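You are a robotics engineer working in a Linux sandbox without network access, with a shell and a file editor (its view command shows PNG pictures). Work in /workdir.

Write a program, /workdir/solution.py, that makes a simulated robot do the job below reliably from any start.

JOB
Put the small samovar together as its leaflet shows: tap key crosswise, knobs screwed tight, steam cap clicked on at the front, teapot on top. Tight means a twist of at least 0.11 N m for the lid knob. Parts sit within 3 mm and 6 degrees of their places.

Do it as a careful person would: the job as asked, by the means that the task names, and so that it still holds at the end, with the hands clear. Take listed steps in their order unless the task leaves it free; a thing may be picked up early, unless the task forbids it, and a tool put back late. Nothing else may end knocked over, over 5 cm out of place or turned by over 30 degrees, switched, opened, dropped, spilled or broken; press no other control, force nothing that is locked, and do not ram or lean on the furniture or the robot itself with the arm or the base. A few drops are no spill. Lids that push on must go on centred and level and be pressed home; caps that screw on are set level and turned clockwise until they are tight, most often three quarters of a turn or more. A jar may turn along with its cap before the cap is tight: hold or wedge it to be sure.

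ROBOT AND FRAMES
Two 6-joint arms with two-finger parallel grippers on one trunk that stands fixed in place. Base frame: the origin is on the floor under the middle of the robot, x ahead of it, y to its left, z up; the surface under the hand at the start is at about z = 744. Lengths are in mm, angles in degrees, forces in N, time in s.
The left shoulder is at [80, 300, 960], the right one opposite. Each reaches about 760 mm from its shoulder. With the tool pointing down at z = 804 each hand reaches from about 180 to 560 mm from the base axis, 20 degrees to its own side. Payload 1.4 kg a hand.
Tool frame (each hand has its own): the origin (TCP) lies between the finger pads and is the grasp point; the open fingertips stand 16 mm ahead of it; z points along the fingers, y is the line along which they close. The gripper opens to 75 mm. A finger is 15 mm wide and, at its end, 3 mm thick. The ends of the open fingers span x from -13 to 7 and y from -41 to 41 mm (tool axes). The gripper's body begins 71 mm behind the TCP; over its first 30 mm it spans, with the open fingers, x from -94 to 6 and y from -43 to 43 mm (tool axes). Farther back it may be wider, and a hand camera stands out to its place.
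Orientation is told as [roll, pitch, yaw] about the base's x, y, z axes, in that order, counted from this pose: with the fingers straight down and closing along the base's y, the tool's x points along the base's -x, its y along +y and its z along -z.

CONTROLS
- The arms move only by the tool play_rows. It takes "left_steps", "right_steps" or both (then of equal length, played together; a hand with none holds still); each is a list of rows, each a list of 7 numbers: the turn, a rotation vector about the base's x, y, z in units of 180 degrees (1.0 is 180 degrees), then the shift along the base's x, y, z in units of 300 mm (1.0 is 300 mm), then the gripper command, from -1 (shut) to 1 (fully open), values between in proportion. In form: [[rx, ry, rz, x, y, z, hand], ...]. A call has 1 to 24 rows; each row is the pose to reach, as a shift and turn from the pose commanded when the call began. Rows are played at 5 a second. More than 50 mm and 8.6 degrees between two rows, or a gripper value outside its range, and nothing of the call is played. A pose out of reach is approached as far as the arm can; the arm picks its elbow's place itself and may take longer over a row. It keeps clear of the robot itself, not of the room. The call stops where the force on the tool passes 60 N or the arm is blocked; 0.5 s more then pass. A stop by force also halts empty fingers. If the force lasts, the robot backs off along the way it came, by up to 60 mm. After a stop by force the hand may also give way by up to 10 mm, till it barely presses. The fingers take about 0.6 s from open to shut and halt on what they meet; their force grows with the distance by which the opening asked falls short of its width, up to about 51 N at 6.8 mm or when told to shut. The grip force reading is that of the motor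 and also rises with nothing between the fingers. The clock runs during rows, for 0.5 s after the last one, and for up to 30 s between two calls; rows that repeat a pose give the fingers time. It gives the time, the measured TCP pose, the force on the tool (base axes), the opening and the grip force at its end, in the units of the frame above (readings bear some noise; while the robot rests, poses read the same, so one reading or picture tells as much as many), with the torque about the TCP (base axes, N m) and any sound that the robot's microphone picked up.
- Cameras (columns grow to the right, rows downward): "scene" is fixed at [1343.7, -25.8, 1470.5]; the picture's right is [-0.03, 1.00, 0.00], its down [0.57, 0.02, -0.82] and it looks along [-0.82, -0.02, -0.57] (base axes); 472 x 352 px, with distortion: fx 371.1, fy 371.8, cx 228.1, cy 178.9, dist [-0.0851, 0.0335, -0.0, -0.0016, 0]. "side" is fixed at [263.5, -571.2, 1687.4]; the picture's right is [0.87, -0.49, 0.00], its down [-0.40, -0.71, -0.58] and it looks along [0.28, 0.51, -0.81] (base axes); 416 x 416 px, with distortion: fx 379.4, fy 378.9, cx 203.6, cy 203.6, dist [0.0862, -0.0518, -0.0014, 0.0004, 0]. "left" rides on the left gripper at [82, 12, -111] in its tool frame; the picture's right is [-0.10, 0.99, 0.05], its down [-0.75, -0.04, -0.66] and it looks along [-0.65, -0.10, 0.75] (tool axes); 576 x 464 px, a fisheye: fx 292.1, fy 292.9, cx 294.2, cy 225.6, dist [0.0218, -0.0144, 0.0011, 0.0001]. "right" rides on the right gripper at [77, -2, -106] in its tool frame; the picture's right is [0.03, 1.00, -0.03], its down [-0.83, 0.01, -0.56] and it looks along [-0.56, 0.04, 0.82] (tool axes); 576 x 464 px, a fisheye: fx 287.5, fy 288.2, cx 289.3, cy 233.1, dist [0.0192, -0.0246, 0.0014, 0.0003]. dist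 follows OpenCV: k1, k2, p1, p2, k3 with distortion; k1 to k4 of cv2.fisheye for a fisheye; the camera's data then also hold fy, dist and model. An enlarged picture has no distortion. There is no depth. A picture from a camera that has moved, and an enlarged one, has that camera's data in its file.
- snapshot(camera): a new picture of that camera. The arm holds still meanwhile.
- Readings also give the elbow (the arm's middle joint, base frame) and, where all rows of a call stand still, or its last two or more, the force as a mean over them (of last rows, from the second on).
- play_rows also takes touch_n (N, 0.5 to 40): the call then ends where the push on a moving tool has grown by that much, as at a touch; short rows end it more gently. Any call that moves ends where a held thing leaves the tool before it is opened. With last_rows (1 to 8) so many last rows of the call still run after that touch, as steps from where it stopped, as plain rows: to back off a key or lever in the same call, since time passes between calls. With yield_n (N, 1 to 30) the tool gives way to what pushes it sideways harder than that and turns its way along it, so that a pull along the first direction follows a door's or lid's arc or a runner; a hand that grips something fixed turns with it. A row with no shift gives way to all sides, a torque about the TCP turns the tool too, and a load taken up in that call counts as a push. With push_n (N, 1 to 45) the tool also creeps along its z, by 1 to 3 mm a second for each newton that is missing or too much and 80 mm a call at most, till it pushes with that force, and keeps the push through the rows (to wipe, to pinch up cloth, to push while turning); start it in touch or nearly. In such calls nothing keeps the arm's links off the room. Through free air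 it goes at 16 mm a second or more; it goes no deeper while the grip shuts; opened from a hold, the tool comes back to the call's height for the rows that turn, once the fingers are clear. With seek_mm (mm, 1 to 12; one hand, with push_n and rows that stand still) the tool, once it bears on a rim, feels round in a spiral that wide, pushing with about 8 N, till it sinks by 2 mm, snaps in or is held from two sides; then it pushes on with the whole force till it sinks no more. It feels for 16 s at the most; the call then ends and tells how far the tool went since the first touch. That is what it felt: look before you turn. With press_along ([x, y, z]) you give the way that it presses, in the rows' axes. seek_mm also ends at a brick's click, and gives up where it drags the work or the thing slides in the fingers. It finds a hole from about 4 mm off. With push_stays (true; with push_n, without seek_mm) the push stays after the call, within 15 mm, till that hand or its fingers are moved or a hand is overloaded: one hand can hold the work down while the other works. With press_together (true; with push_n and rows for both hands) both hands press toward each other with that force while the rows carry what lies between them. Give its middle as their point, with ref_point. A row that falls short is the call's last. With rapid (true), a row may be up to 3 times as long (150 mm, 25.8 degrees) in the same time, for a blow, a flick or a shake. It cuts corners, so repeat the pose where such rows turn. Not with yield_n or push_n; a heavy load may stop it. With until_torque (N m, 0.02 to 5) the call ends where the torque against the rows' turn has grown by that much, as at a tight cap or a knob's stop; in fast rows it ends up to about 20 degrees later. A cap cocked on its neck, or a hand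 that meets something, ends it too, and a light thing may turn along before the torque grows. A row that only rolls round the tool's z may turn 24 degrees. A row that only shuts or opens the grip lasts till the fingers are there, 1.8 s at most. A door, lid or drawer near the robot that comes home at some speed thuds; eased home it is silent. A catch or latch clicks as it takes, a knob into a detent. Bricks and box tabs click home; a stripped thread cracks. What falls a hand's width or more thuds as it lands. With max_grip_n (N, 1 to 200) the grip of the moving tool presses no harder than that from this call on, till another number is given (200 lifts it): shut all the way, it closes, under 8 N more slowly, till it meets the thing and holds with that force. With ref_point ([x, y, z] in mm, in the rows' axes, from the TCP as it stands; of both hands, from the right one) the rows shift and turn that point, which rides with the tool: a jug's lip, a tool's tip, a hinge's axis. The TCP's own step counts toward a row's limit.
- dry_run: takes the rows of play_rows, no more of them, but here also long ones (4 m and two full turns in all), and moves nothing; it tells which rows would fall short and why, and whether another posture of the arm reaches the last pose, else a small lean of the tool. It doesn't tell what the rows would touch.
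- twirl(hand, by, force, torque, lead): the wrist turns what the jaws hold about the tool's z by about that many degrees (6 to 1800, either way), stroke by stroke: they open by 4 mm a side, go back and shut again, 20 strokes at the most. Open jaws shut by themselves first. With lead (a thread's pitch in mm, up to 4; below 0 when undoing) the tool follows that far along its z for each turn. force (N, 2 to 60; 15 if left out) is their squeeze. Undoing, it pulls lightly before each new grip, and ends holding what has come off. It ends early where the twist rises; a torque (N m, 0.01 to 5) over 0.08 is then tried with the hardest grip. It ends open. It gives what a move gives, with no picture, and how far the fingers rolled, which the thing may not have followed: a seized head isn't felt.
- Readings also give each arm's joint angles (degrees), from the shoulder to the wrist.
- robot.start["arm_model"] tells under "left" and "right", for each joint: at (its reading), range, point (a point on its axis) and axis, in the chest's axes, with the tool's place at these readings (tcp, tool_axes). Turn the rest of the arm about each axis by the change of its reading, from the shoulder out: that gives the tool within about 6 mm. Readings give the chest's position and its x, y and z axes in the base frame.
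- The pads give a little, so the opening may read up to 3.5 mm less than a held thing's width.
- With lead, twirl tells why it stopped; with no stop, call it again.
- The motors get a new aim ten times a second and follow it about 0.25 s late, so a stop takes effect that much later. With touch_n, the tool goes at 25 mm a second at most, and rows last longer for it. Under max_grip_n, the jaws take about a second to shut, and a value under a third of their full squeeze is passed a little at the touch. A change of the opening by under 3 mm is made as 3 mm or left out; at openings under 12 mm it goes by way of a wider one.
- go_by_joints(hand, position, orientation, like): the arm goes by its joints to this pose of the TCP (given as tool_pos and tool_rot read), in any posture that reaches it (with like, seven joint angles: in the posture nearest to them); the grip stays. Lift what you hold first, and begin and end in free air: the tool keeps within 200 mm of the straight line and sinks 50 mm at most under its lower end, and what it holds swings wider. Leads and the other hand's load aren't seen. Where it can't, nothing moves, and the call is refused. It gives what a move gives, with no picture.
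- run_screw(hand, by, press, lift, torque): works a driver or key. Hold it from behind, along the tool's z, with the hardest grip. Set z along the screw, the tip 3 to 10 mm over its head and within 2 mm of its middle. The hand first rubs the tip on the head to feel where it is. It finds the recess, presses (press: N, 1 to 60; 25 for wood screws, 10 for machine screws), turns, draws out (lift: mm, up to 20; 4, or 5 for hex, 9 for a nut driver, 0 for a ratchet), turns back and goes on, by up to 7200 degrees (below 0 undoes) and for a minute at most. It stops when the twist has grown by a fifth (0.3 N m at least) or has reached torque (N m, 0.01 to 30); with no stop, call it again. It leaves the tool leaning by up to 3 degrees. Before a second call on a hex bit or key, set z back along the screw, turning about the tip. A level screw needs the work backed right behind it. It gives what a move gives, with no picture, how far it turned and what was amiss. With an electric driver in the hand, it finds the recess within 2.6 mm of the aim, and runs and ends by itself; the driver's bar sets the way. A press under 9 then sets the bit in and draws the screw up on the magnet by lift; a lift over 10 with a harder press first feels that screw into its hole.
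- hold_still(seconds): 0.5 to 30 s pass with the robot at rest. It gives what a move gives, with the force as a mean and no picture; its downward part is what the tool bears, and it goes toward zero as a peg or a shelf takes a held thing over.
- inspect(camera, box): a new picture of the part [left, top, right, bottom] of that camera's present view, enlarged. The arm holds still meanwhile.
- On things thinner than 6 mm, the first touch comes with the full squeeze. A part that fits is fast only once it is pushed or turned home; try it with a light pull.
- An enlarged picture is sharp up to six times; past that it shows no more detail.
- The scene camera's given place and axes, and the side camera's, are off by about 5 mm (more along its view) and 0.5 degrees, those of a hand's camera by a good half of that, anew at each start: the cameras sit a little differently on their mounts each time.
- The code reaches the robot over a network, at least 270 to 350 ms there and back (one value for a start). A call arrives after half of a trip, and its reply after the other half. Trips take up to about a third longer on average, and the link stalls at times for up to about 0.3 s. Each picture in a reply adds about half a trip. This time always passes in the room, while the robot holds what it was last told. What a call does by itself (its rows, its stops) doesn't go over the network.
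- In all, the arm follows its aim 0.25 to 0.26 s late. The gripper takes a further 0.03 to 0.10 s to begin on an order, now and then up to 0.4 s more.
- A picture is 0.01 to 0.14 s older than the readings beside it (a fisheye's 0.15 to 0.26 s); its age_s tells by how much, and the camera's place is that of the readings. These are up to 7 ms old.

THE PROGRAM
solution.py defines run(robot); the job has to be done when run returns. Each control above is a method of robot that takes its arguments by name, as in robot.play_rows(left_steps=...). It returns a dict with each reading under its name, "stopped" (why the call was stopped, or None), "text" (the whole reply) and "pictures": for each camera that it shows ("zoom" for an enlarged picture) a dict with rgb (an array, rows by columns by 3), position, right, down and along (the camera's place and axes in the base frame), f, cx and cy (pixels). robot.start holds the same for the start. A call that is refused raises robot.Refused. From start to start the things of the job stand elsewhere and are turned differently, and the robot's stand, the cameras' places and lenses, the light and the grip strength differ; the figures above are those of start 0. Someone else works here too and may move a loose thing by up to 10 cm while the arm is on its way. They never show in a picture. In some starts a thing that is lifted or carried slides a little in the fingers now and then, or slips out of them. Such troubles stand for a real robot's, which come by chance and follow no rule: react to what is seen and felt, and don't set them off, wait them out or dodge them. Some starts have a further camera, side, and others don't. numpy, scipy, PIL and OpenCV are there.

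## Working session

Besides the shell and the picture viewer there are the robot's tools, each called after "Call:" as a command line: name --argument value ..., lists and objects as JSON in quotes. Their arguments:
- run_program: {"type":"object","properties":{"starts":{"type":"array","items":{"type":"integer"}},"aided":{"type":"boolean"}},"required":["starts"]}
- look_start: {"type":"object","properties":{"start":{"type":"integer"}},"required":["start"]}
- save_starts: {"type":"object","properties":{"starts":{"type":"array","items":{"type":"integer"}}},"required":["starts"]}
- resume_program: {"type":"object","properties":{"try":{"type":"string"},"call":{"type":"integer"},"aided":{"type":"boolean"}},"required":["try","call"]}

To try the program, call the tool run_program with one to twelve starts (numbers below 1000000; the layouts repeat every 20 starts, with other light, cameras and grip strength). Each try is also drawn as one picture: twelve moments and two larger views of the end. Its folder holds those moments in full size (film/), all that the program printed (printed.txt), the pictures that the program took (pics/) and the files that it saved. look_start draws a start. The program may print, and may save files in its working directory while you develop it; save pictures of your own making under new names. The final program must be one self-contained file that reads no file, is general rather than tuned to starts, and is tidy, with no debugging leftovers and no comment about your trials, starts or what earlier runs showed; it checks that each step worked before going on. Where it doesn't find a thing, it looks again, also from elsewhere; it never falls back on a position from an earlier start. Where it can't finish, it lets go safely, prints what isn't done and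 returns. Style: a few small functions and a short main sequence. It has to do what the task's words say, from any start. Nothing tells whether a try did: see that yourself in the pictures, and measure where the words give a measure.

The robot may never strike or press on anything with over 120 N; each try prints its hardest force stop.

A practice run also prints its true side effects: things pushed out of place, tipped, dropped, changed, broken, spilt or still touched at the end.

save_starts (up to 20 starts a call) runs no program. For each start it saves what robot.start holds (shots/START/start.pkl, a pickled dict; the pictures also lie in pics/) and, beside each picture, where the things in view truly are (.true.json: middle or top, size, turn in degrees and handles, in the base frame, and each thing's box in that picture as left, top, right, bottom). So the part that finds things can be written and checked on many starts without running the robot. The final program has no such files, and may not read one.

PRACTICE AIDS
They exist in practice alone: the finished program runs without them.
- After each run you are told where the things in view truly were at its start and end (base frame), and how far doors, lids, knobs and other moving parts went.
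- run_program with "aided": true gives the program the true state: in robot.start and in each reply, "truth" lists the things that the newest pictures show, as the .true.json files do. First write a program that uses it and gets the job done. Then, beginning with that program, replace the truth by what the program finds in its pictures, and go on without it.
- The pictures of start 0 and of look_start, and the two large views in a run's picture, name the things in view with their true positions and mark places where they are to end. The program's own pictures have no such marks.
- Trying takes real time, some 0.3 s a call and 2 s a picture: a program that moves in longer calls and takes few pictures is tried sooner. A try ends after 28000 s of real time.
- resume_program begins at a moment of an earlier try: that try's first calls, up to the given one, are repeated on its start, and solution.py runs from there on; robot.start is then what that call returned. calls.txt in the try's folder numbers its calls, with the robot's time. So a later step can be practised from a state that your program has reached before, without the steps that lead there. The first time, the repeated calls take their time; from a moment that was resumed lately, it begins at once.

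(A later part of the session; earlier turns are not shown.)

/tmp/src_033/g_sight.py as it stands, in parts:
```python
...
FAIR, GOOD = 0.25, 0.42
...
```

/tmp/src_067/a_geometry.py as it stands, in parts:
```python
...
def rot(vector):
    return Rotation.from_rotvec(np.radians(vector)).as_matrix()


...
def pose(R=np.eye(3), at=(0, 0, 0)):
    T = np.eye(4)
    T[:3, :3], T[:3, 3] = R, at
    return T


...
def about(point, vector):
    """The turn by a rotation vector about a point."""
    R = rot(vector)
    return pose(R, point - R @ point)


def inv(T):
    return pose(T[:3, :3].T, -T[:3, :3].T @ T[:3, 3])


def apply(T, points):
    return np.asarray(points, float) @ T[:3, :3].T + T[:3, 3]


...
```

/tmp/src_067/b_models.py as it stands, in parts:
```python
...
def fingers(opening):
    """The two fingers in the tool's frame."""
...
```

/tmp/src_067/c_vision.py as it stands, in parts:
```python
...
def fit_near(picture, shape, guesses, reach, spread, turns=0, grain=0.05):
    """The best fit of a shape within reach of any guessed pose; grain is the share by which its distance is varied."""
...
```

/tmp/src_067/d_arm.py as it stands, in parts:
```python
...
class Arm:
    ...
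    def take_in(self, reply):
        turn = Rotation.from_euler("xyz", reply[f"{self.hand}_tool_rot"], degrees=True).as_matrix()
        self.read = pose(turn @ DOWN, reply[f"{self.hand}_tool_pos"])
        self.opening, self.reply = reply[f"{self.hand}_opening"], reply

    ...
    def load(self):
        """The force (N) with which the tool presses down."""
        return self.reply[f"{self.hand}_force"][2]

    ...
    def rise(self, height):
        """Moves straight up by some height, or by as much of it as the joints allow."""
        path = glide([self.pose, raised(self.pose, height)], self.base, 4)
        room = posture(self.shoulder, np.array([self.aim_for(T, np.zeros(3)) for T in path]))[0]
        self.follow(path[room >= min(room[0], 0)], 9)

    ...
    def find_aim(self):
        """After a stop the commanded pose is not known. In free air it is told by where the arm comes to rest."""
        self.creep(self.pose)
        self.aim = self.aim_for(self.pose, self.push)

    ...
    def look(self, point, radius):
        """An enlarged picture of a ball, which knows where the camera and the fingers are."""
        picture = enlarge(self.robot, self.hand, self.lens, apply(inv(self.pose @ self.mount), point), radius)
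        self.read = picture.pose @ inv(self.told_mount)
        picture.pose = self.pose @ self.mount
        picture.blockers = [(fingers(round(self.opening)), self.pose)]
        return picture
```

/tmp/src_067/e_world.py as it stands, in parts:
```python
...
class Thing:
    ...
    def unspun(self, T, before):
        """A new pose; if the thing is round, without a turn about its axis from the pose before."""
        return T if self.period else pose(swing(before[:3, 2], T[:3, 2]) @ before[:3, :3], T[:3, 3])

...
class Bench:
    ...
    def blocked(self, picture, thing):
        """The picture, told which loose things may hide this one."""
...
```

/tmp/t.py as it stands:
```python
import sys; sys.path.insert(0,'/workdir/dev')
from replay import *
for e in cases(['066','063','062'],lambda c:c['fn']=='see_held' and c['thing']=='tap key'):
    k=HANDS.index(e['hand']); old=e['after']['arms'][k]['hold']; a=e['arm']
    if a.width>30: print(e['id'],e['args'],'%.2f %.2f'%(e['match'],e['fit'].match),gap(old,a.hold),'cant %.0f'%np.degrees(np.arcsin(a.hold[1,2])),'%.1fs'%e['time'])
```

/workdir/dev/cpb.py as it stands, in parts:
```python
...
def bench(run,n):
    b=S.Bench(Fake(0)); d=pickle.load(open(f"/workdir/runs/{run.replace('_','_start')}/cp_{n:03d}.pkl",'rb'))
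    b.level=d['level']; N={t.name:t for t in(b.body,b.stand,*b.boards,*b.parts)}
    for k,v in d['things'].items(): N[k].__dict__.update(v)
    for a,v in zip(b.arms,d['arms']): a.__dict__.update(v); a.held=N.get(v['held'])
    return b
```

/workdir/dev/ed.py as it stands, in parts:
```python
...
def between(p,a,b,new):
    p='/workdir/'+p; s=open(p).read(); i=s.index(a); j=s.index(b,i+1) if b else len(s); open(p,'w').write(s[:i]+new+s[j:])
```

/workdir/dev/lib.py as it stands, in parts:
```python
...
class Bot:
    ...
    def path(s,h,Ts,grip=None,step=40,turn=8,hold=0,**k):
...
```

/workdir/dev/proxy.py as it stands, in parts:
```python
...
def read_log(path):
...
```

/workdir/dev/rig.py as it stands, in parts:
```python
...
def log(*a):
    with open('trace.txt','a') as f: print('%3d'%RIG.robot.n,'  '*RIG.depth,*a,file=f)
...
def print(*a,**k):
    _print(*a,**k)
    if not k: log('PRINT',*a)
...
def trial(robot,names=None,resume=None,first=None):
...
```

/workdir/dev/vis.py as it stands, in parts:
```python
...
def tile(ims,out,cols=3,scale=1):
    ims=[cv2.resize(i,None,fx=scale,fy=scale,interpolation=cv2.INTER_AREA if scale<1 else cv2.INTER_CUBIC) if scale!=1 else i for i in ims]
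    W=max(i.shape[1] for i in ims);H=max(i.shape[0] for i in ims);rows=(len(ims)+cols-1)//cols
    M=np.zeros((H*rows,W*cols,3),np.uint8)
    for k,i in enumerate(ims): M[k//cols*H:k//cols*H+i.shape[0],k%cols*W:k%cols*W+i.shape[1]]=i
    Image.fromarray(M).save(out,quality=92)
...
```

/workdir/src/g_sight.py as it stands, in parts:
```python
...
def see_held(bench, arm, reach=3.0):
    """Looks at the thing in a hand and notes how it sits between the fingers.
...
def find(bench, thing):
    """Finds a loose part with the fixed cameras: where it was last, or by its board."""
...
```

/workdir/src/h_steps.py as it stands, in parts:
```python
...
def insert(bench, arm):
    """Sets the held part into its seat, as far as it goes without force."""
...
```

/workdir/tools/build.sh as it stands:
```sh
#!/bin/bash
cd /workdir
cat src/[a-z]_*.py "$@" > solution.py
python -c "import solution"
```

```bash
cd /workdir; python - <<'E'
import sys; sys.path.insert(0,'dev')
from ed import *
between('src/g_sight.py','def see_held(','def find(','''def see_held(bench, arm, reach=3.0):
    """Looks at the thing in a hand and notes how it sits between the fingers."""
    thing, tool = arm.held, arm.pose
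    picture = bench.blocked(arm.look(apply(tool @ arm.hold, thing.shape.centre), 0.9 * thing.shape.radius + reach + 4), thing)
    axes = np.kron(np.eye(2), tool[:3, :3])
    spread = axes @ np.diag([reach, 1.5, reach, 2, 4 + reach / 2, 2]) ** 2 @ axes.T
    guesses = [tool @ pose(rot([0, pivot, 0])) @ arm.hold for pivot in ((0, -10, 10) if reach > 5 else (0,))]
    fit = fit_near(picture, thing.shape, guesses, reach, spread, 12)
    if thing is bench.key and arm.width == thing.grips[1].width and fit.match < GOOD:  # held by its edges, it may cant sideways
        cants = [about(thing.grips[1].point, [0, cant, 0]) for cant in (-24, -18, -12, -6, 6, 12, 18, 24)]
        fits = [fit_near(picture, thing.shape, [T @ cant for T in guesses], reach, spread, 12) for cant in cants]
        fit = max(fit, *fits, key=lambda f: f.match + 0.05 * (f is fit))
    if fit.match > FAIR:
        arm.hold = thing.unspun(inv(arm.pose) @ fit.pose, arm.hold)
    return fit


''')
E
cat > dev/r2.py <<'E'
def run(robot):
    trial(robot,['tap key'])
E
tools/build.sh dev/rig.py dev/r2.py; timeout 500 python /tmp/t.py | awk '$3<0.43'
```

```text
063_142:877 [8] 0.39 0.38 [ 0. -0. -0.  0.  0.  0.] cant 2 1.3s
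063_142:882 [8] 0.39 0.37 [ 4.  -0.7 -5.2  0.9  8.2 -0.4] cant 3 1.4s
066_159:33 [6] 0.42 0.42 [-0.  0. -0. -0. -0. -0.] cant 0 1.3s
066_159:35 [8] 0.41 0.40 [ 0.  -0.   0.   0.   0.1  0. ] cant -0 1.4s
066_159:41 [8] 0.41 0.41 [-0.  0. -0. -0. -0. -0.] cant -0 1.4s
066_160:37 [8] 0.35 0.34 [-0.  -0.  -0.   0.  -0.1 -0. ] cant 1 1.4s
066_160:45 [8] 0.40 0.40 [-0. -0.  0. -0. -0. -0.] cant 2 1.4s
```

Call:
run_program --starts '[182]' --aided true

```text
start 182: the program ran to its end; ended at 153 s after 61 calls; force stops 0; side effects: none; picture: runs/068_start182/film.png
truly, at the start (base frame, mm): small samovar middle [538.0, -183.0, 837.0], turned -94.0 degrees; tap key middle [432.0, 33.0, 776.0], turned -173.0 degrees; small samovar lid middle [601.0, 60.0, 762.0], turned 92.0 degrees; samovar crown middle [558.0, -480.0, 765.0], turned 6.0 degrees; spotted teapot middle [431.0, -441.0, 776.0], turned -127.0 degrees; spotted teapot lid middle [508.0, -549.0, 761.0], turned -64.0 degrees; lid knob middle [431.0, 145.0, 764.0], turned -124.0 degrees; lid knob middle [403.0, 108.0, 764.0], turned 156.0 degrees; steam cap middle [433.0, -336.0, 756.0], turned -106.0 degrees; teapot board middle [473.0, -452.0, 743.0], turned -129.0 degrees; samovar lid board middle [524.0, 75.0, 752.0], turned -99.0 degrees; orange t-shirt middle [470.0, -739.0, 769.0], its own corners (two of the hem, then the upper outer ends) [[464.0, -818.0, 739.0], [465.0, -746.0, 739.0], [574.0, -703.0, 739.0], [387.0, -783.0, 739.0]], the middle of its top edge [504.0, -659.0, 742.0], 21% lying open
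truly, at the end (base frame, mm): small samovar middle [537.0, -183.0, 837.0], turned -94.0 degrees; tap key middle [468.0, -178.0, 832.0], turned 86.0 degrees; small samovar lid middle [601.0, 60.0, 762.0], turned 92.0 degrees; samovar crown middle [558.0, -480.0, 765.0], turned 6.0 degrees; spotted teapot middle [431.0, -441.0, 776.0], turned -127.0 degrees; spotted teapot lid middle [508.0, -549.0, 761.0], turned -64.0 degrees; lid knob middle [431.0, 145.0, 764.0], turned -124.0 degrees; lid knob middle [403.0, 108.0, 764.0], turned 156.0 degrees; steam cap middle [433.0, -336.0, 756.0], turned -106.0 degrees; orange t-shirt middle [470.0, -739.0, 769.0], its own corners (two of the hem, then the upper outer ends) [[464.0, -818.0, 739.0], [465.0, -746.0, 739.0], [574.0, -703.0, 739.0], [387.0, -783.0, 739.0]], the middle of its top edge [504.0, -659.0, 742.0], 21% lying open
lid: enough
Giving up enough
Not done: lid, lid knob 1, lid knob 2, steam cap, crown, teapot, teapot lid
```

```bash
cd /workdir; grep -E "held|plan " runs/068_start182/trace.txt; python - <<'E'
import sys,pickle,glob; sys.path.insert(0,'dev')
from proxy import read_log
L=read_log('runs/068_start182/log.pks')
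e=next(e for e in L if e['call']=='case' and e['fn']=='see_held')
cp=pickle.load(open(sorted(glob.glob('runs/068_start182/cp_*.pkl'))[0],'rb'))
pickle.dump(dict(e['before'],start=cp['start'],extra={}),open('/workdir/dev/cp182.pkl','wb'))
print(e['before']['n'],e['before']['arms'][1]['read'][:3,3])
E
cat > dev/r2.py <<'E'
def run(robot):
    def first(b):
        a=b.arms[1]; a.take_in(b.robot.hold_still(seconds=0.5)); see_held(b,a,6); a.rise(20); a.find_aim(); b.key.failures=1
    trial(robot,['tap key'],'/workdir/dev/cp182.pkl',first)
E
tools/build.sh dev/rig.py dev/r2.py
```

```text
 17      plan tap key right lean 25 w 33.0 cost 0.4 
 32      held tap key 0.47/507 hold [4.0 0.2 21.5] axis [-41.6 -0.3 -90.9] to goal [-205.3 -54.3 -30.7 -0.4 0.7 -78.8]
 34      held tap key 0.40/507 hold [4.1 0.2 21.4] axis [-40.9 -1.2 -91.2] to goal [-1.0 -3.1 45.1 0.3 0.1 0.4]
 39      held tap key 0.40/507 hold [4.1 0.2 21.4] axis [-41.0 -1.2 -91.2] to goal [0.7 -0.7 25.5 -0.3 0.1 -0.1]
31 [431.6  29.2 824.6]
```

Call:
resume_program --try "067_start182" --call 31 --aided true

```text
start 182: the program ran to its end; ended at 166 s after 37 calls; force stops 0; side effects: none; picture: runs/069_start182/film.png
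truly, at the start (base frame, mm): small samovar middle [538.0, -183.0, 837.0], turned -94.0 degrees; tap key middle [432.0, 33.0, 776.0], turned -173.0 degrees; small samovar lid middle [601.0, 60.0, 762.0], turned 92.0 degrees; samovar crown middle [558.0, -480.0, 765.0], turned 6.0 degrees; spotted teapot middle [431.0, -441.0, 776.0], turned -127.0 degrees; spotted teapot lid middle [508.0, -549.0, 761.0], turned -64.0 degrees; lid knob middle [431.0, 145.0, 764.0], turned -124.0 degrees; lid knob middle [403.0, 108.0, 764.0], turned 156.0 degrees; steam cap middle [433.0, -336.0, 756.0], turned -106.0 degrees; teapot board middle [473.0, -452.0, 743.0], turned -129.0 degrees; samovar lid board middle [524.0, 75.0, 752.0], turned -99.0 degrees; orange t-shirt middle [470.0, -739.0, 769.0], its own corners (two of the hem, then the upper outer ends) [[464.0, -818.0, 739.0], [465.0, -746.0, 739.0], [574.0, -703.0, 739.0], [387.0, -783.0, 739.0]], the middle of its top edge [504.0, -659.0, 742.0], 21% lying open
truly, at the end (base frame, mm): small samovar middle [538.0, -183.0, 837.0], turned -94.0 degrees; tap key middle [468.0, -178.0, 832.0], turned 86.0 degrees; small samovar lid middle [598.0, 58.0, 762.0], turned 92.0 degrees; samovar crown middle [558.0, -480.0, 765.0], turned 6.0 degrees; spotted teapot middle [431.0, -441.0, 776.0], turned -127.0 degrees; spotted teapot lid middle [508.0, -549.0, 761.0], turned -64.0 degrees; lid knob middle [426.0, 141.0, 764.0], turned -124.0 degrees; lid knob middle [399.0, 103.0, 764.0], turned 156.0 degrees; steam cap middle [433.0, -336.0, 756.0], turned -106.0 degrees; orange t-shirt middle [470.0, -739.0, 769.0], its own corners (two of the hem, then the upper outer ends) [[464.0, -818.0, 739.0], [465.0, -746.0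, 739.0], [574.0, -703.0, 739.0], [387.0, -783.0, 739.0]], the middle of its top edge [504.0, -659.0, 742.0], 21% lying open
lid: enough
Giving up enough
Not done: lid, lid knob 1, lid knob 2, steam cap, crown, teapot, teapot lid
```

```bash
cd /workdir; grep -E "held|plan |PRINT|MISFIT|lower" runs/069_start182/trace.txt; python - <<'E'
import sys,glob,cv2; sys.path.insert(0,'dev')
from vis import tile
f=sorted(glob.glob('runs/069_start182/fits/*held*'))[:4]
tile([cv2.resize(cv2.imread(x)[...,::-1],(400,400)) for x in f],'/tmp/o.jpg',4,1)
E
```

```text
 36  held tap key 0.40/511 hold [6.5 -1.7 28.3] axis [-38.3 15.5 -91.1] to goal [-204.6 -51.4 -36.9 1.9 -7.4 -77.6]
 40      held tap key 0.41/527 hold [6.9 -1.7 27.7] axis [-37.8 15.1 -91.3] to goal [-1.8 -2.7 52.5 -0.1 -0.8 0.4]
 46      held tap key 0.39/526 hold [6.8 -1.8 27.8] axis [-37.7 16.3 -91.2] to goal [-0.1 0.1 26.4 -0.7 0.2 -0.1]
 57      lower r x7 left [-0.5 -0.4 -1.3 0.1 -0.0 0.1] sag [0.9 -0.9 -0.1] 1.3
 65    MISFIT tap key [0.2 -0.1 -0.0 0.7] true 468 -178 832 y86 t0 / 538 -183 837 y-94 t0 / 538 -183 837 y-94 t0
 65  PRINT lid: enough
 65  PRINT Giving up enough
 68  PRINT Not done: lid, lid knob 1, lid knob 2, steam cap, crown, teapot, teapot lid
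```

View /tmp/o.jpg

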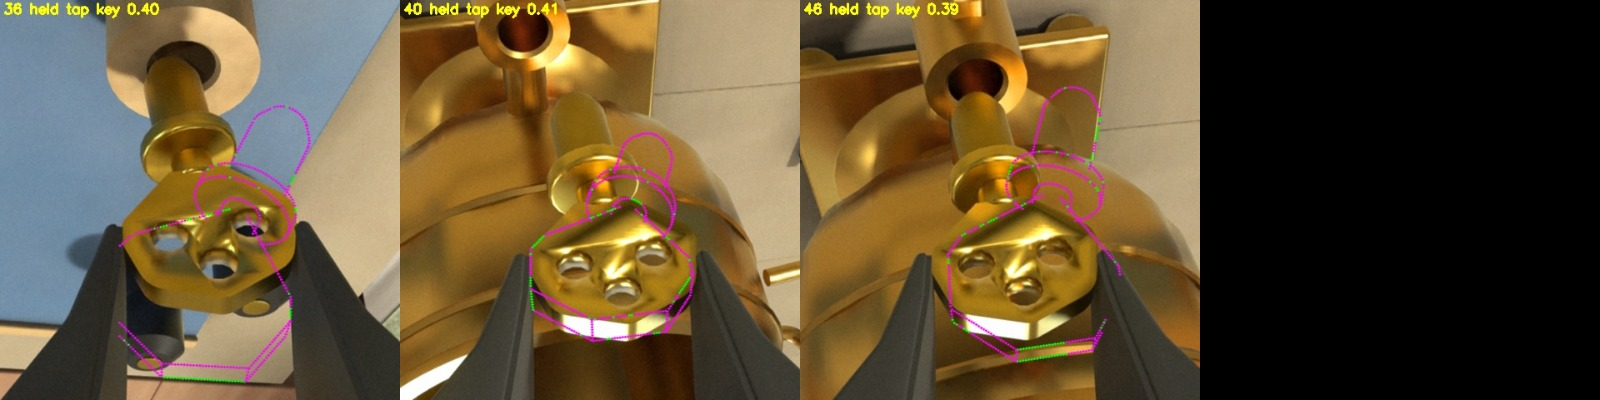

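```bash
cd /workdir; sed -i 's/b.key.failures=1/b.key.failures=3/' dev/r2.py; tools/build.sh dev/rig.py dev/r2.py
```

```text
(no output)
```

Call:
resume_program --try "067_start182" --call 31 --aided true

```text
start 182: the program ran to its end; ended at 217 s after 57 calls; force stops 0; side effects: none; picture: runs/070_start182/film.png
truly, at the start (base frame, mm): small samovar middle [538.0, -183.0, 837.0], turned -94.0 degrees; tap key middle [432.0, 33.0, 776.0], turned -173.0 degrees; small samovar lid middle [601.0, 60.0, 762.0], turned 92.0 degrees; samovar crown middle [558.0, -480.0, 765.0], turned 6.0 degrees; spotted teapot middle [431.0, -441.0, 776.0], turned -127.0 degrees; spotted teapot lid middle [508.0, -549.0, 761.0], turned -64.0 degrees; lid knob middle [431.0, 145.0, 764.0], turned -124.0 degrees; lid knob middle [403.0, 108.0, 764.0], turned 156.0 degrees; steam cap middle [433.0, -336.0, 756.0], turned -106.0 degrees; teapot board middle [473.0, -452.0, 743.0], turned -129.0 degrees; samovar lid board middle [524.0, 75.0, 752.0], turned -99.0 degrees; orange t-shirt middle [470.0, -739.0, 769.0], its own corners (two of the hem, then the upper outer ends) [[464.0, -818.0, 739.0], [465.0, -746.0, 739.0], [574.0, -703.0, 739.0], [387.0, -783.0, 739.0]], the middle of its top edge [504.0, -659.0, 742.0], 21% lying open
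truly, at the end (base frame, mm): small samovar middle [537.0, -183.0, 837.0], turned -94.0 degrees; tap key middle [468.0, -178.0, 832.0], turned 85.0 degrees; small samovar lid middle [598.0, 58.0, 762.0], turned 92.0 degrees; samovar crown middle [558.0, -480.0, 765.0], turned 6.0 degrees; spotted teapot middle [431.0, -441.0, 776.0], turned -127.0 degrees; spotted teapot lid middle [508.0, -549.0, 761.0], turned -64.0 degrees; lid knob middle [426.0, 141.0, 764.0], turned -124.0 degrees; lid knob middle [399.0, 103.0, 764.0], turned 156.0 degrees; steam cap middle [433.0, -336.0, 756.0], turned -106.0 degrees; orange t-shirt middle [470.0, -739.0, 769.0], its own corners (two of the hem, then the upper outer ends) [[464.0, -818.0, 739.0], [465.0, -746.0, 739.0], [574.0, -703.0, 739.0], [387.0, -783.0, 739.0]], the middle of its top edge [504.0, -659.0, 742.0], 21% lying open
lid: enough
Giving up enough
Not done: lid, lid knob 1, lid knob 2, steam cap, crown, teapot, teapot lid
```

```bash
cd /workdir; grep -E "held|plan |PRINT|MISFIT|lower|nearby|see r tap" runs/070_start182/trace.txt | cut -c1-170; tools/build.sh; diff /tmp/solution_067.py solution.py; grep -nE "open\(|pickle|truth|trace|RIG" solution.py; awk '{ if (length($0)>m) m=length($0)} END {print m}' solution.py; cp solution.py /tmp/solution_071.py; md5sum solution.py; sed -n 1,22p solution.py
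```

```text
 36  held tap key 0.42/510 hold [6.6 -1.7 28.1] axis [-38.6 15.7 -90.9] to goal [-204.5 -51.4 -37.1 1.8 -7.5 -77.6]
 40      held tap key 0.49/526 hold [6.5 -1.7 28.3] axis [-38.8 15.9 -90.8] to goal [-72.6 -73.3 -41.0 -0.7 -0.1 35.2]
 46      lower r x4 left [-3.5 -2.3 1.7 -0.6 0.6 -0.2] sag [-0.3 -1.8 -1.6] -1.7
 50      plan tap key right lean 25 w 33.0 cost 0.9 
 52      see r tap key 0.52/514 off [9.0 -19.4 -18.5] slack [-0.1 -0.8 -1.5 0.4] err[13.9 -12.0 -17.5] yaw-1 tilt0/0
 55      see r tap key 0.49/524 off [8.9 -18.8 -18.8] slack [-0.1 -0.8 -1.6 0.5] err[13.9 -12.0 -17.5] yaw-1 tilt0/0
 60      held tap key 0.52/505 hold [4.6 0.7 21.8] axis [-42.5 -4.3 -90.4] to goal [-72.7 -70.8 -38.6 1.7 1.8 33.7]
 62      held tap key 0.43/502 hold [4.8 0.7 21.5] axis [-41.8 -5.1 -90.7] to goal [-0.5 -2.3 50.4 0.3 -0.6 0.8]
 66      held tap key 0.40/504 hold [4.8 0.8 21.5] axis [-41.7 -5.3 -90.7] to goal [0.5 -1.2 26.1 -0.3 0.3 0.3]
 78      lower r x7 left [-0.4 -0.3 0.1 -0.0 0.1 0.1] sag [1.2 -1.6 -0.4] -0.1
 85      see r tap key 0.44/457 off [6.0 -17.2 -17.3] slack [-0.1 -0.8 -1.7 0.3] err[11.3 -12.1 -16.1] yaw0 tilt0/0
 85    MISFIT tap key [0.1 0.1 0.1 -0.5] true 468 -178 832 y85 t0 / 537 -183 837 y-94 t0 / 537 -183 837 y-94 t0
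 85  PRINT lid: enough
 85  PRINT Giving up enough
 88  PRINT Not done: lid, lid knob 1, lid knob 2, steam cap, crown, teapot, teapot lid
1591,1592c1591,1596
<     pivots = (0, -10, 10) if reach > 5 else (0,)
<     fit = fit_near(picture, thing.shape, [tool @ pose(rot([0, a, 0])) @ arm.hold for a in pivots], reach, spread, 12)
---
>     guesses = [tool @ pose(rot([0, pivot, 0])) @ arm.hold for pivot in ((0, -10, 10) if reach > 5 else (0,))]
>     fit = fit_near(picture, thing.shape, guesses, reach, spread, 12)
>     if thing is bench.key and arm.width == thing.grips[1].width and fit.match < GOOD:  # held by its edges, it may cant sideways
>         cants = [about(thing.grips[1].point, [0, cant, 0]) for cant in (-24, -18, -12, -6, 6, 12, 18, 24)]
>         fits = [fit_near(picture, thing.shape, [T @ cant for T in guesses], reach, spread, 12) for cant in cants]
>         fit = max(fit, *fits, key=lambda f: f.match + 0.05 * (f is fit))
1939c1943
<     if arm and seating(bench, arm)[0] > 30:
---
>     if arm and (seating(bench, arm)[0] > 30 or thing.failures % 3 == 0):  # a grasp that keeps failing is given up
1983a1988
>         angle, knob.turned = angle + step, knob.turned + step  # a step that is cut short counts in full
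1985d1989
<         angle, knob.turned = angle + step, knob.turned + step
148
3deaf25af1aa3c6dd27d2743b3b17846  solution.py
"""Puts the small samovar together in the order of its leaflet.

Every part is a simple solid model. Its outline is fitted to enlarged pictures of the hands' cameras, which tells where
the part lies from the fingers, whatever the motors read. Lengths are in mm, angles in degrees, poses are 4 x 4 matrices.
"""
import contextlib
import copy
import heapq
import itertools
import re
from functools import cached_property, lru_cache, partial, reduce

import cv2
import numpy as np
from scipy.spatial import ConvexHull
from scipy.spatial.transform import Rotation

UP = np.array([0.0, 0.0, 1.0])
HANDS = ("left", "right")
norm = np.linalg.norm
```

Call:
run_program --starts '[188,189,190,191,192,195,196,197,198,199,202]'

```text
start 188: the program ran to its end; ended at 2005 s after 772 calls; force stops 0; side effects: none; picture: runs/071_start188/film.png
truly, at the start (base frame, mm): small samovar middle [459.0, -144.0, 830.0], turned -79.0 degrees; tap key middle [332.0, 97.0, 768.0], turned 34.0 degrees; small samovar lid middle [500.0, 194.0, 755.0], turned 166.0 degrees; samovar crown middle [500.0, -348.0, 758.0], turned -93.0 degrees; spotted teapot middle [376.0, -357.0, 769.0], turned 16.0 degrees; spotted teapot lid middle [497.0, -424.0, 754.0], turned 83.0 degrees; lid knob middle [364.0, 253.0, 757.0], turned 129.0 degrees; lid knob middle [358.0, 165.0, 751.0], turned 8.0 degrees; steam cap middle [328.0, -279.0, 749.0], turned -76.0 degrees; samovar lid board middle [439.0, 178.0, 745.0], turned -94.0 degrees; teapot board middle [379.0, -358.0, 736.0], turned -107.0 degrees
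truly, at the end (base frame, mm): small samovar middle [459.0, -143.0, 830.0], turned -79.0 degrees; tap key middle [391.0, -156.0, 825.0], turned -79.0 degrees; small samovar lid middle [490.0, -137.0, 891.0], turned -78.0 degrees; samovar crown middle [490.0, -138.0, 926.0], turned -56.0 degrees; spotted teapot middle [490.0, -137.0, 968.0], turned -78.0 degrees; spotted teapot lid middle [489.0, -136.0, 1006.0], turned 125.0 degrees; lid knob middle [501.0, -189.0, 907.0], turned 100.0 degrees; lid knob middle [479.0, -86.0, 907.0], turned 152.0 degrees; steam cap middle [443.0, -147.0, 899.0], turned -64.0 degrees; orange t-shirt middle [410.0, -655.0, 762.0], its own corners (two of the hem, then the upper outer ends) [[406.0, -734.0, 732.0], [405.0, -662.0, 732.0], [514.0, -618.0, 731.0], [327.0, -701.0, 731.0]], the middle of its top edge [442.0, -575.0, 735.0], 21% lying open; teapot board middle [380.0, -358.0, 736.0], turned -107.0 degrees
The samovar is put together.

start 189: the program ran to its end; ended at 2007 s after 751 calls; force stops 0; side effects: none; picture: runs/071_start189/film.png
truly, at the start (base frame, mm): small samovar middle [391.0, -86.0, 830.0], turned 90.0 degrees; tap key middle [325.0, 96.0, 768.0], turned 100.0 degrees; small samovar lid middle [503.0, 169.0, 755.0], turned 69.0 degrees; samovar crown middle [404.0, -325.0, 758.0], turned -111.0 degrees; spotted teapot middle [276.0, -352.0, 769.0], turned -111.0 degrees; spotted teapot lid middle [396.0, -402.0, 754.0], turned -123.0 degrees; lid knob middle [348.0, 232.0, 751.0], turned -57.0 degrees; lid knob middle [334.0, 192.0, 757.0], turned -90.0 degrees; steam cap middle [221.0, -250.0, 749.0], turned 23.0 degrees; teapot board middle [296.0, -349.0, 736.0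], turned -103.0 degrees; samovar lid board middle [424.0, 161.0, 745.0], turned -103.0 degrees; samovar leaflet middle [689.0, -312.0, 863.0], turned -96.0 degrees
truly, at the end (base frame, mm): small samovar middle [389.0, -83.0, 830.0], turned 91.0 degrees; tap key middle [459.0, -82.0, 825.0], turned 90.0 degrees; small samovar lid middle [356.0, -83.0, 891.0], turned 91.0 degrees; samovar crown middle [356.0, -82.0, 926.0], turned -72.0 degrees; spotted teapot middle [356.0, -81.0, 968.0], turned 90.0 degrees; spotted teapot lid middle [354.0, -82.0, 1006.0], turned -68.0 degrees; lid knob middle [355.0, -30.0, 907.0], turned 152.0 degrees; lid knob middle [356.0, -136.0, 907.0], turned -117.0 degrees; steam cap middle [404.0, -82.0, 899.0], turned 36.0 degrees; orange t-shirt middle [300.0, -628.0, 762.0], its own corners (two of the hem, then the upper outer ends) [[287.0, -706.0, 732.0], [294.0, -634.0, 732.0], [407.0, -602.0, 731.0], [213.0, -664.0, 731.0]], the middle of its top edge [340.0, -551.0, 735.0], 21% lying open; teapot board middle [296.0, -349.0, 736.0], turned -103.0 degrees
lid: it has slipped out of the fingers
The samovar is put together.

start 190: the program ran to its end; ended at 2070 s after 765 calls; force stops 0; side effects: none; picture: runs/071_start190/film.png
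truly, at the start (base frame, mm): small samovar middle [492.0, 29.0, 837.0], turned -108.0 degrees; tap key middle [383.0, 254.0, 776.0], turned 68.0 degrees; small samovar lid middle [579.0, 259.0, 763.0], turned 62.0 degrees; samovar crown middle [498.0, -242.0, 766.0], turned 140.0 degrees; spotted teapot middle [408.0, -214.0, 777.0], turned 96.0 degrees; spotted teapot lid middle [361.0, -340.0, 762.0], turned 100.0 degrees; lid knob middle [362.0, 374.0, 758.0], turned 33.0 degrees; lid knob middle [366.0, 298.0, 758.0], turned 8.0 degrees; steam cap middle [314.0, -214.0, 756.0], turned -171.0 degrees; teapot board middle [429.0, -254.0, 744.0], turned -80.0 degrees; orange t-shirt middle [506.0, -504.0, 770.0], its own corners (two of the hem, then the upper outer ends) [[509.0, -584.0, 739.0], [502.0, -511.0, 739.0], [606.0, -458.0, 739.0], [428.0, -557.0, 739.0]], the middle of its top edge [531.0, -421.0, 743.0], 21% lying open; samovar lid board middle [478.0, 287.0, 753.0], turned -90.0 degrees; samovar leaflet middle [757.0, -105.0, 871.0], turned -92.0 degrees
truly, at the end (base frame, mm): small samovar middle [415.0, 7.0, 837.0], turned -109.0 degrees; tap key middle [349.0, 29.0, 833.0], turned 72.0 degrees; small samovar lid middle [446.0, -4.0, 899.0], turned -109.0 degrees; samovar crown middle [446.0, -3.0, 934.0], turned 160.0 degrees; spotted teapot middle [446.0, -4.0, 976.0], turned -108.0 degrees; spotted teapot lid middle [446.0, -3.0, 1014.0], turned 154.0 degrees; lid knob middle [429.0, -54.0, 915.0], turned -139.0 degrees; lid knob middle [464.0, 46.0, 915.0], turned 92.0 degrees; steam cap middle [401.0, 12.0, 907.0], turned -150.0 degrees; orange t-shirt middle [506.0, -504.0, 770.0], its own corners (two of the hem, then the upper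 outer ends) [[509.0, -584.0, 739.0], [502.0, -511.0, 739.0], [606.0, -458.0, 739.0], [428.0, -557.0, 739.0]], the middle of its top edge [531.0, -421.0, 743.0], 21% lying open
tap key: the samovar is not where it was
The samovar is put together.

start 191: the program ran to its end; ended at 2150 s after 819 calls; force stops 1, the hardest at 60 N; side effects: none; picture: runs/071_start191/film.png
truly, at the start (base frame, mm): small samovar middle [499.0, -144.0, 843.0], turned -106.0 degrees; tap key middle [377.0, 41.0, 781.0], turned 44.0 degrees; small samovar lid middle [544.0, 117.0, 768.0], turned -157.0 degrees; samovar crown middle [494.0, -345.0, 771.0], turned -59.0 degrees; spotted teapot middle [410.0, -407.0, 782.0], turned -92.0 degrees; spotted teapot lid middle [539.0, -448.0, 767.0], turned 148.0 degrees; lid knob middle [370.0, 199.0, 770.0], turned 131.0 degrees; lid knob middle [386.0, 136.0, 770.0], turned 93.0 degrees; steam cap middle [355.0, -326.0, 762.0], turned 34.0 degrees; samovar lid board middle [462.0, 102.0, 758.0], turned -103.0 degrees; teapot board middle [435.0, -395.0, 749.0], turned -86.0 degrees
truly, at the end (base frame, mm): small samovar middle [500.0, -144.0, 843.0], turned -104.0 degrees; tap key middle [433.0, -127.0, 838.0], turned 76.0 degrees; small samovar lid middle [531.0, -151.0, 904.0], turned -103.0 degrees; samovar crown middle [530.0, -151.0, 939.0], turned -20.0 degrees; spotted teapot middle [532.0, -150.0, 981.0], turned -103.0 degrees; spotted teapot lid middle [532.0, -149.0, 1019.0], turned -176.0 degrees; lid knob middle [519.0, -203.0, 920.0], turned 86.0 degrees; lid knob middle [543.0, -100.0, 920.0], turned 80.0 degrees; steam cap middle [484.0, -140.0, 912.0], turned 48.0 degrees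; orange t-shirt middle [516.0, -670.0, 775.0], its own corners (two of the hem, then the upper outer ends) [[520.0, -749.0, 745.0], [512.0, -677.0, 745.0], [616.0, -622.0, 744.0], [439.0, -724.0, 744.0]], the middle of its top edge [540.0, -587.0, 748.0], 21% lying open; teapot board middle [435.0, -395.0, 749.0], turned -86.0 degrees
lid knob 2: the right arm has stopped short: stopped in row 4 (right hand): the force on the tool passed its limit at 60 N (the readings are from after the stop); the commanded pose is now the measured one
teapot: it has slipped out of the fingers
The samovar is put together.

start 192: the program ran to its end; ended at 2322 s after 912 calls; force stops 0; side effects: none; picture: runs/071_start192/film.png
truly, at the start (base frame, mm): small samovar middle [466.0, -224.0, 839.0], turned -90.0 degrees; tap key middle [402.0, -57.0, 778.0], turned 59.0 degrees; small samovar lid middle [615.0, -53.0, 765.0], turned -166.0 degrees; samovar crown middle [558.0, -496.0, 768.0], turned 74.0 degrees; spotted teapot middle [419.0, -495.0, 779.0], turned -122.0 degrees; spotted teapot lid middle [487.0, -427.0, 764.0], turned 154.0 degrees; lid knob middle [428.0, 78.0, 760.0], turned 80.0 degrees; lid knob middle [454.0, 11.0, 766.0], turned -121.0 degrees; steam cap middle [387.0, -374.0, 758.0], turned 58.0 degrees; teapot board middle [435.0, -479.0, 746.0], turned -129.0 degrees; orange t-shirt middle [404.0, -753.0, 772.0], its own corners (two of the hem, then the upper outer ends) [[392.0, -832.0, 741.0], [399.0, -760.0, 741.0], [511.0, -727.0, 741.0], [317.0, -790.0, 741.0]], the middle of its top edge [444.0, -677.0, 745.0], 21% lying open
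truly, at the end (base frame, mm): small samovar middle [432.0, -206.0, 839.0], turned -92.0 degrees; tap key middle [362.0, -204.0, 835.0], turned 88.0 degrees; small samovar lid middle [465.0, -206.0, 901.0], turned -92.0 degrees; samovar crown middle [464.0, -206.0, 936.0], turned 108.0 degrees; spotted teapot middle [464.0, -205.0, 978.0], turned -91.0 degrees; spotted teapot lid middle [465.0, -205.0, 1016.0], turned -173.0 degrees; lid knob middle [466.0, -153.0, 917.0], turned 118.0 degrees; lid knob middle [463.0, -259.0, 917.0], turned -119.0 degrees; steam cap middle [417.0, -205.0, 909.0], turned 65.0 degrees; orange t-shirt middle [404.0, -753.0, 772.0], its own corners (two of the hem, then the upper outer ends) [[392.0, -832.0, 741.0], [399.0, -760.0, 741.0], [511.0, -727.0, 741.0], [317.0, -790.0, 741.0]], the middle of its top edge [444.0, -677.0, 745.0], 21% lying open; teapot board middle [435.0, -479.0, 746.0], turned -129.0 degrees
lid knob 2: it is not to be seen from close by
steam cap: it has not clicked on
steam cap: it has slipped out of the fingers
The samovar is put together.

start 195: the program ran to its end; ended at 1986 s after 741 calls; force stops 0; side effects: none; picture: runs/071_start195/film.png
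truly, at the start (base frame, mm): small samovar middle [435.0, 30.0, 848.0], turned -85.0 degrees; tap key middle [275.0, 298.0, 786.0], turned -109.0 degrees; small samovar lid middle [456.0, 344.0, 773.0], turned 109.0 degrees; samovar crown middle [498.0, -205.0, 776.0], turned -52.0 degrees; spotted teapot middle [387.0, -202.0, 787.0], turned -25.0 degrees; spotted teapot lid middle [304.0, -236.0, 772.0], turned 170.0 degrees; lid knob middle [274.0, 416.0, 775.0], turned -151.0 degrees; lid knob middle [283.0, 361.0, 775.0], turned -25.0 degrees; steam cap middle [303.0, -167.0, 767.0], turned 26.0 degrees; samovar lid board middle [380.0, 330.0, 763.0], turned -92.0 degrees; teapot board middle [412.0, -201.0, 754.0], turned -92.0 degrees; orange t-shirt middle [485.0, -494.0, 780.0], its own corners (two of the hem, then the upper outer ends) [[495.0, -572.0, 750.0], [482.0, -501.0, 750.0], [581.0, -438.0, 749.0], [412.0, -553.0, 749.0]], the middle of its top edge [503.0, -409.0, 753.0], 21% lying open; samovar leaflet middle [730.0, -116.0, 881.0], turned -74.0 degrees
truly, at the end (base frame, mm): small samovar middle [435.0, 31.0, 848.0], turned -86.0 degrees; tap key middle [366.0, 26.0, 843.0], turned -85.0 degrees; small samovar lid middle [468.0, 35.0, 909.0], turned -85.0 degrees; samovar crown middle [467.0, 35.0, 944.0], turned -38.0 degrees; spotted teapot middle [467.0, 34.0, 986.0], turned -85.0 degrees; spotted teapot lid middle [466.0, 34.0, 1024.0], turned -157.0 degrees; lid knob middle [463.0, 88.0, 925.0], turned 41.0 degrees; lid knob middle [472.0, -18.0, 925.0], turned -132.0 degrees; steam cap middle [420.0, 31.0, 917.0], turned 61.0 degrees; orange t-shirt middle [485.0, -494.0, 780.0], its own corners (two of the hem, then the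 upper outer ends) [[495.0, -572.0, 750.0], [482.0, -501.0, 750.0], [581.0, -438.0, 749.0], [412.0, -553.0, 749.0]], the middle of its top edge [503.0, -409.0, 753.0], 21% lying open; samovar lid board middle [380.0, 330.0, 763.0], turned -92.0 degrees
The samovar is put together.

start 196: the program ran to its end; ended at 2303 s after 869 calls; force stops 0; side effects: none; picture: runs/071_start196/film.png
truly, at the start (base frame, mm): small samovar middle [432.0, -53.0, 847.0], turned -128.0 degrees; tap key middle [467.0, 172.0, 785.0], turned -166.0 degrees; small samovar lid middle [594.0, 187.0, 772.0], turned 47.0 degrees; samovar crown middle [507.0, -262.0, 775.0], turned -54.0 degrees; spotted teapot middle [367.0, -323.0, 786.0], turned 53.0 degrees; spotted teapot lid middle [288.0, -355.0, 771.0], turned 72.0 degrees; lid knob middle [468.0, 291.0, 774.0], turned 176.0 degrees; lid knob middle [450.0, 227.0, 774.0], turned 172.0 degrees; steam cap middle [326.0, -252.0, 766.0], turned -21.0 degrees; teapot board middle [408.0, -313.0, 753.0], turned -100.0 degrees; samovar lid board middle [534.0, 209.0, 762.0], turned -106.0 degrees; samovar leaflet middle [698.0, -352.0, 880.0], turned -109.0 degrees; orange t-shirt middle [387.0, -591.0, 779.0], its own corners (two of the hem, then the upper outer ends) [[371.0, -669.0, 749.0], [381.0, -597.0, 749.0], [494.0, -568.0, 748.0], [299.0, -625.0, 748.0]], the middle of its top edge [430.0, -516.0, 752.0], 21% lying open
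truly, at the end (base frame, mm): small samovar middle [432.0, -52.0, 847.0], turned -128.0 degrees; tap key middle [377.0, -9.0, 842.0], turned -129.0 degrees; small samovar lid middle [456.0, -71.0, 908.0], turned -130.0 degrees; samovar crown middle [456.0, -72.0, 943.0], turned -28.0 degrees; spotted teapot middle [456.0, -71.0, 985.0], turned -130.0 degrees; spotted teapot lid middle [456.0, -70.0, 1023.0], turned 173.0 degrees; lid knob middle [422.0, -112.0, 924.0], turned 132.0 degrees; lid knob middle [490.0, -30.0, 924.0], turned 143.0 degrees; steam cap middle [419.0, -40.0, 916.0], turned 7.0 degrees; orange t-shirt middle [387.0, -591.0, 779.0], its own corners (two of the hem, then the upper outer ends) [[371.0, -669.0, 749.0], [381.0, -597.0, 749.0], [494.0, -568.0, 748.0], [299.0, -625.0, 748.0]], the middle of its top edge [430.0, -516.0, 752.0], 21% lying open
The samovar is put together.

start 197: the program ran to its end; ended at 2186 s after 826 calls; force stops 0; side effects: none; picture: runs/071_start197/film.png
truly, at the start (base frame, mm): small samovar middle [418.0, -42.0, 846.0], turned -63.0 degrees; tap key middle [301.0, 107.0, 784.0], turned 135.0 degrees; small samovar lid middle [431.0, 268.0, 771.0], turned 40.0 degrees; samovar crown middle [495.0, -245.0, 774.0], turned -82.0 degrees; spotted teapot middle [362.0, -300.0, 785.0], turned 48.0 degrees; spotted teapot lid middle [279.0, -314.0, 770.0], turned 65.0 degrees; lid knob middle [259.0, 257.0, 773.0], turned 78.0 degrees; lid knob middle [282.0, 183.0, 773.0], turned 63.0 degrees; steam cap middle [310.0, -226.0, 765.0], turned -171.0 degrees; teapot board middle [395.0, -269.0, 752.0], turned -83.0 degrees; samovar lid board middle [362.0, 222.0, 761.0],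 turned -68.0 degrees; orange t-shirt middle [495.0, -543.0, 778.0], its own corners (two of the hem, then the upper outer ends) [[512.0, -621.0, 748.0], [493.0, -551.0, 748.0], [586.0, -480.0, 747.0], [427.0, -609.0, 747.0]], the middle of its top edge [505.0, -457.0, 751.0], 21% lying open; samovar leaflet middle [731.0, -183.0, 879.0], turned -77.0 degrees
truly, at the end (base frame, mm): small samovar middle [419.0, -40.0, 846.0], turned -60.0 degrees; tap key middle [359.0, -75.0, 841.0], turned 120.0 degrees; small samovar lid middle [448.0, -25.0, 907.0], turned -61.0 degrees; samovar crown middle [448.0, -24.0, 942.0], turned -50.0 degrees; spotted teapot middle [448.0, -25.0, 984.0], turned -61.0 degrees; spotted teapot lid middle [447.0, -25.0, 1022.0], turned 135.0 degrees; lid knob middle [474.0, -71.0, 923.0], turned 37.0 degrees; lid knob middle [422.0, 21.0, 923.0], turned 43.0 degrees; steam cap middle [406.0, -49.0, 915.0], turned 178.0 degrees; orange t-shirt middle [495.0, -543.0, 778.0], its own corners (two of the hem, then the upper outer ends) [[512.0, -621.0, 748.0], [493.0, -551.0, 748.0], [586.0, -480.0, 747.0], [427.0, -609.0, 747.0]], the middle of its top edge [505.0, -457.0, 751.0], 21% lying open
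teapot lid: it is not where it was
The samovar is put together.

start 198: the program ran to its end; ended at 2025 s after 743 calls; force stops 0; side effects: none; picture: runs/071_start198/film.png
truly, at the start (base frame, mm): small samovar middle [393.0, -68.0, 846.0], turned -113.0 degrees; tap key middle [275.0, 116.0, 785.0], turned -54.0 degrees; small samovar lid middle [454.0, 223.0, 771.0], turned -164.0 degrees; samovar crown middle [418.0, -240.0, 774.0], turned 73.0 degrees; spotted teapot middle [327.0, -355.0, 785.0], turned 147.0 degrees; spotted teapot lid middle [447.0, -334.0, 770.0], turned -23.0 degrees; lid knob middle [253.0, 252.0, 773.0], turned 174.0 degrees; lid knob middle [273.0, 183.0, 773.0], turned 134.0 degrees; steam cap middle [268.0, -228.0, 765.0], turned 54.0 degrees; teapot board middle [358.0, -314.0, 752.0], turned -88.0 degrees; samovar lid board middle [353.0, 181.0, 761.0], turned -83.0 degrees; samovar leaflet middle [685.0, -302.0, 879.0], turned -81.0 degrees; orange t-shirt middle [411.0, -601.0, 778.0], its own corners (two of the hem, then the upper outer ends) [[414.0, -680.0, 748.0], [407.0, -607.0, 748.0], [511.0, -554.0, 747.0], [333.0, -653.0, 747.0]], the middle of its top edge [436.0, -518.0, 751.0], 21% lying open
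truly, at the end (base frame, mm): small samovar middle [394.0, -68.0, 846.0], turned -113.0 degrees; tap key middle [330.0, -40.0, 841.0], turned -113.0 degrees; small samovar lid middle [423.0, -82.0, 907.0], turned -114.0 degrees; samovar crown middle [423.0, -81.0, 942.0], turned 30.0 degrees; spotted teapot middle [424.0, -81.0, 984.0], turned -113.0 degrees; spotted teapot lid middle [423.0, -81.0, 1022.0], turned 11.0 degrees; lid knob middle [402.0, -130.0, 923.0], turned 130.0 degrees; lid knob middle [445.0, -33.0, 923.0], turned 50.0 degrees; steam cap middle [380.0, -62.0, 915.0], turned 6.0 degrees; orange t-shirt middle [411.0, -601.0, 778.0], its own corners (two of the hem, then the upper outer ends) [[414.0, -680.0, 748.0], [407.0, -607.0, 748.0], [511.0, -554.0, 747.0], [333.0, -653.0, 747.0]], the middle of its top edge [436.0, -518.0, 751.0], 21% lying open
lid knob 1: it is not where it was
The samovar is put together.

start 199: the program ran to its end; ended at 2283 s after 842 calls; force stops 0; side effects: none; picture: runs/071_start199/film.png
truly, at the start (base frame, mm): small samovar middle [531.0, -157.0, 844.0], turned -77.0 degrees; tap key middle [373.0, 69.0, 782.0], turned 83.0 degrees; small samovar lid middle [603.0, 79.0, 769.0], turned 56.0 degrees; samovar crown middle [585.0, -377.0, 772.0], turned 77.0 degrees; spotted teapot middle [463.0, -389.0, 783.0], turned 139.0 degrees; spotted teapot lid middle [573.0, -453.0, 768.0], turned -179.0 degrees; lid knob middle [426.0, 223.0, 765.0], turned 72.0 degrees; lid knob middle [434.0, 147.0, 771.0], turned -50.0 degrees; steam cap middle [402.0, -281.0, 763.0], turned -100.0 degrees; samovar lid board middle [513.0, 119.0, 759.0], turned -107.0 degrees; teapot board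 middle [477.0, -386.0, 750.0], turned -104.0 degrees; orange t-shirt middle [507.0, -679.0, 776.0], its own corners (two of the hem, then the upper outer ends) [[504.0, -758.0, 746.0], [503.0, -686.0, 746.0], [610.0, -640.0, 745.0], [425.0, -725.0, 745.0]], the middle of its top edge [538.0, -598.0, 749.0], 21% lying open
truly, at the end (base frame, mm): small samovar middle [533.0, -154.0, 844.0], turned -75.0 degrees; tap key middle [466.0, -172.0, 839.0], turned 105.0 degrees; small samovar lid middle [564.0, -145.0, 905.0], turned -75.0 degrees; samovar crown middle [563.0, -145.0, 940.0], turned 111.0 degrees; spotted teapot middle [563.0, -144.0, 982.0], turned -75.0 degrees; spotted teapot lid middle [562.0, -144.0, 1020.0], turned -148.0 degrees; lid knob middle [550.0, -93.0, 921.0], turned 133.0 degrees; lid knob middle [577.0, -196.0, 921.0], turned -72.0 degrees; steam cap middle [517.0, -157.0, 913.0], turned -141.0 degrees; orange t-shirt middle [507.0, -679.0, 776.0], its own corners (two of the hem, then the upper outer ends) [[504.0, -758.0, 746.0], [503.0, -686.0, 746.0], [610.0, -640.0, 745.0], [425.0, -725.0, 745.0]], the middle of its top edge [538.0, -598.0, 749.0], 21% lying open
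The samovar is put together.

start 202: the program ran to its end; ended at 2194 s after 830 calls; force stops 0; side effects: none; picture: runs/071_start202/film.png
truly, at the start (base frame, mm): small samovar middle [538.0, -183.0, 837.0], turned -94.0 degrees; tap key middle [432.0, 33.0, 776.0], turned -173.0 degrees; small samovar lid middle [601.0, 60.0, 762.0], turned 92.0 degrees; samovar crown middle [558.0, -480.0, 765.0], turned 6.0 degrees; spotted teapot middle [431.0, -441.0, 776.0], turned -127.0 degrees; spotted teapot lid middle [508.0, -549.0, 761.0], turned -64.0 degrees; lid knob middle [431.0, 145.0, 764.0], turned -124.0 degrees; lid knob middle [403.0, 108.0, 764.0], turned 156.0 degrees; steam cap middle [433.0, -336.0, 756.0], turned -106.0 degrees; teapot board middle [473.0, -452.0, 743.0], turned -129.0 degrees; samovar lid board middle [524.0, 75.0, 752.0], turned -99.0 degrees
truly, at the end (base frame, mm): small samovar middle [537.0, -186.0, 837.0], turned -94.0 degrees; tap key middle [468.0, -181.0, 832.0], turned 86.0 degrees; small samovar lid middle [568.0, -188.0, 899.0], turned -93.0 degrees; samovar crown middle [568.0, -188.0, 934.0], turned 72.0 degrees; spotted teapot middle [568.0, -187.0, 975.0], turned -93.0 degrees; spotted teapot lid middle [569.0, -187.0, 1013.0], turned -23.0 degrees; lid knob middle [571.0, -135.0, 914.0], turned 168.0 degrees; lid knob middle [565.0, -241.0, 914.0], turned 124.0 degrees; steam cap middle [520.0, -185.0, 906.0], turned -88.0 degrees; orange t-shirt middle [470.0, -739.0, 769.0], its own corners (two of the hem, then the upper outer ends) [[464.0, -818.0, 739.0], [465.0, -746.0, 739.0], [574.0, -703.0, 739.0], [387.0, -783.0, 739.0]], the middle of its top edge [504.0,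 -659.0, 742.0], 21% lying open; teapot board middle [473.0, -452.0, 743.0], turned -129.0 degrees
The samovar is put together.
```

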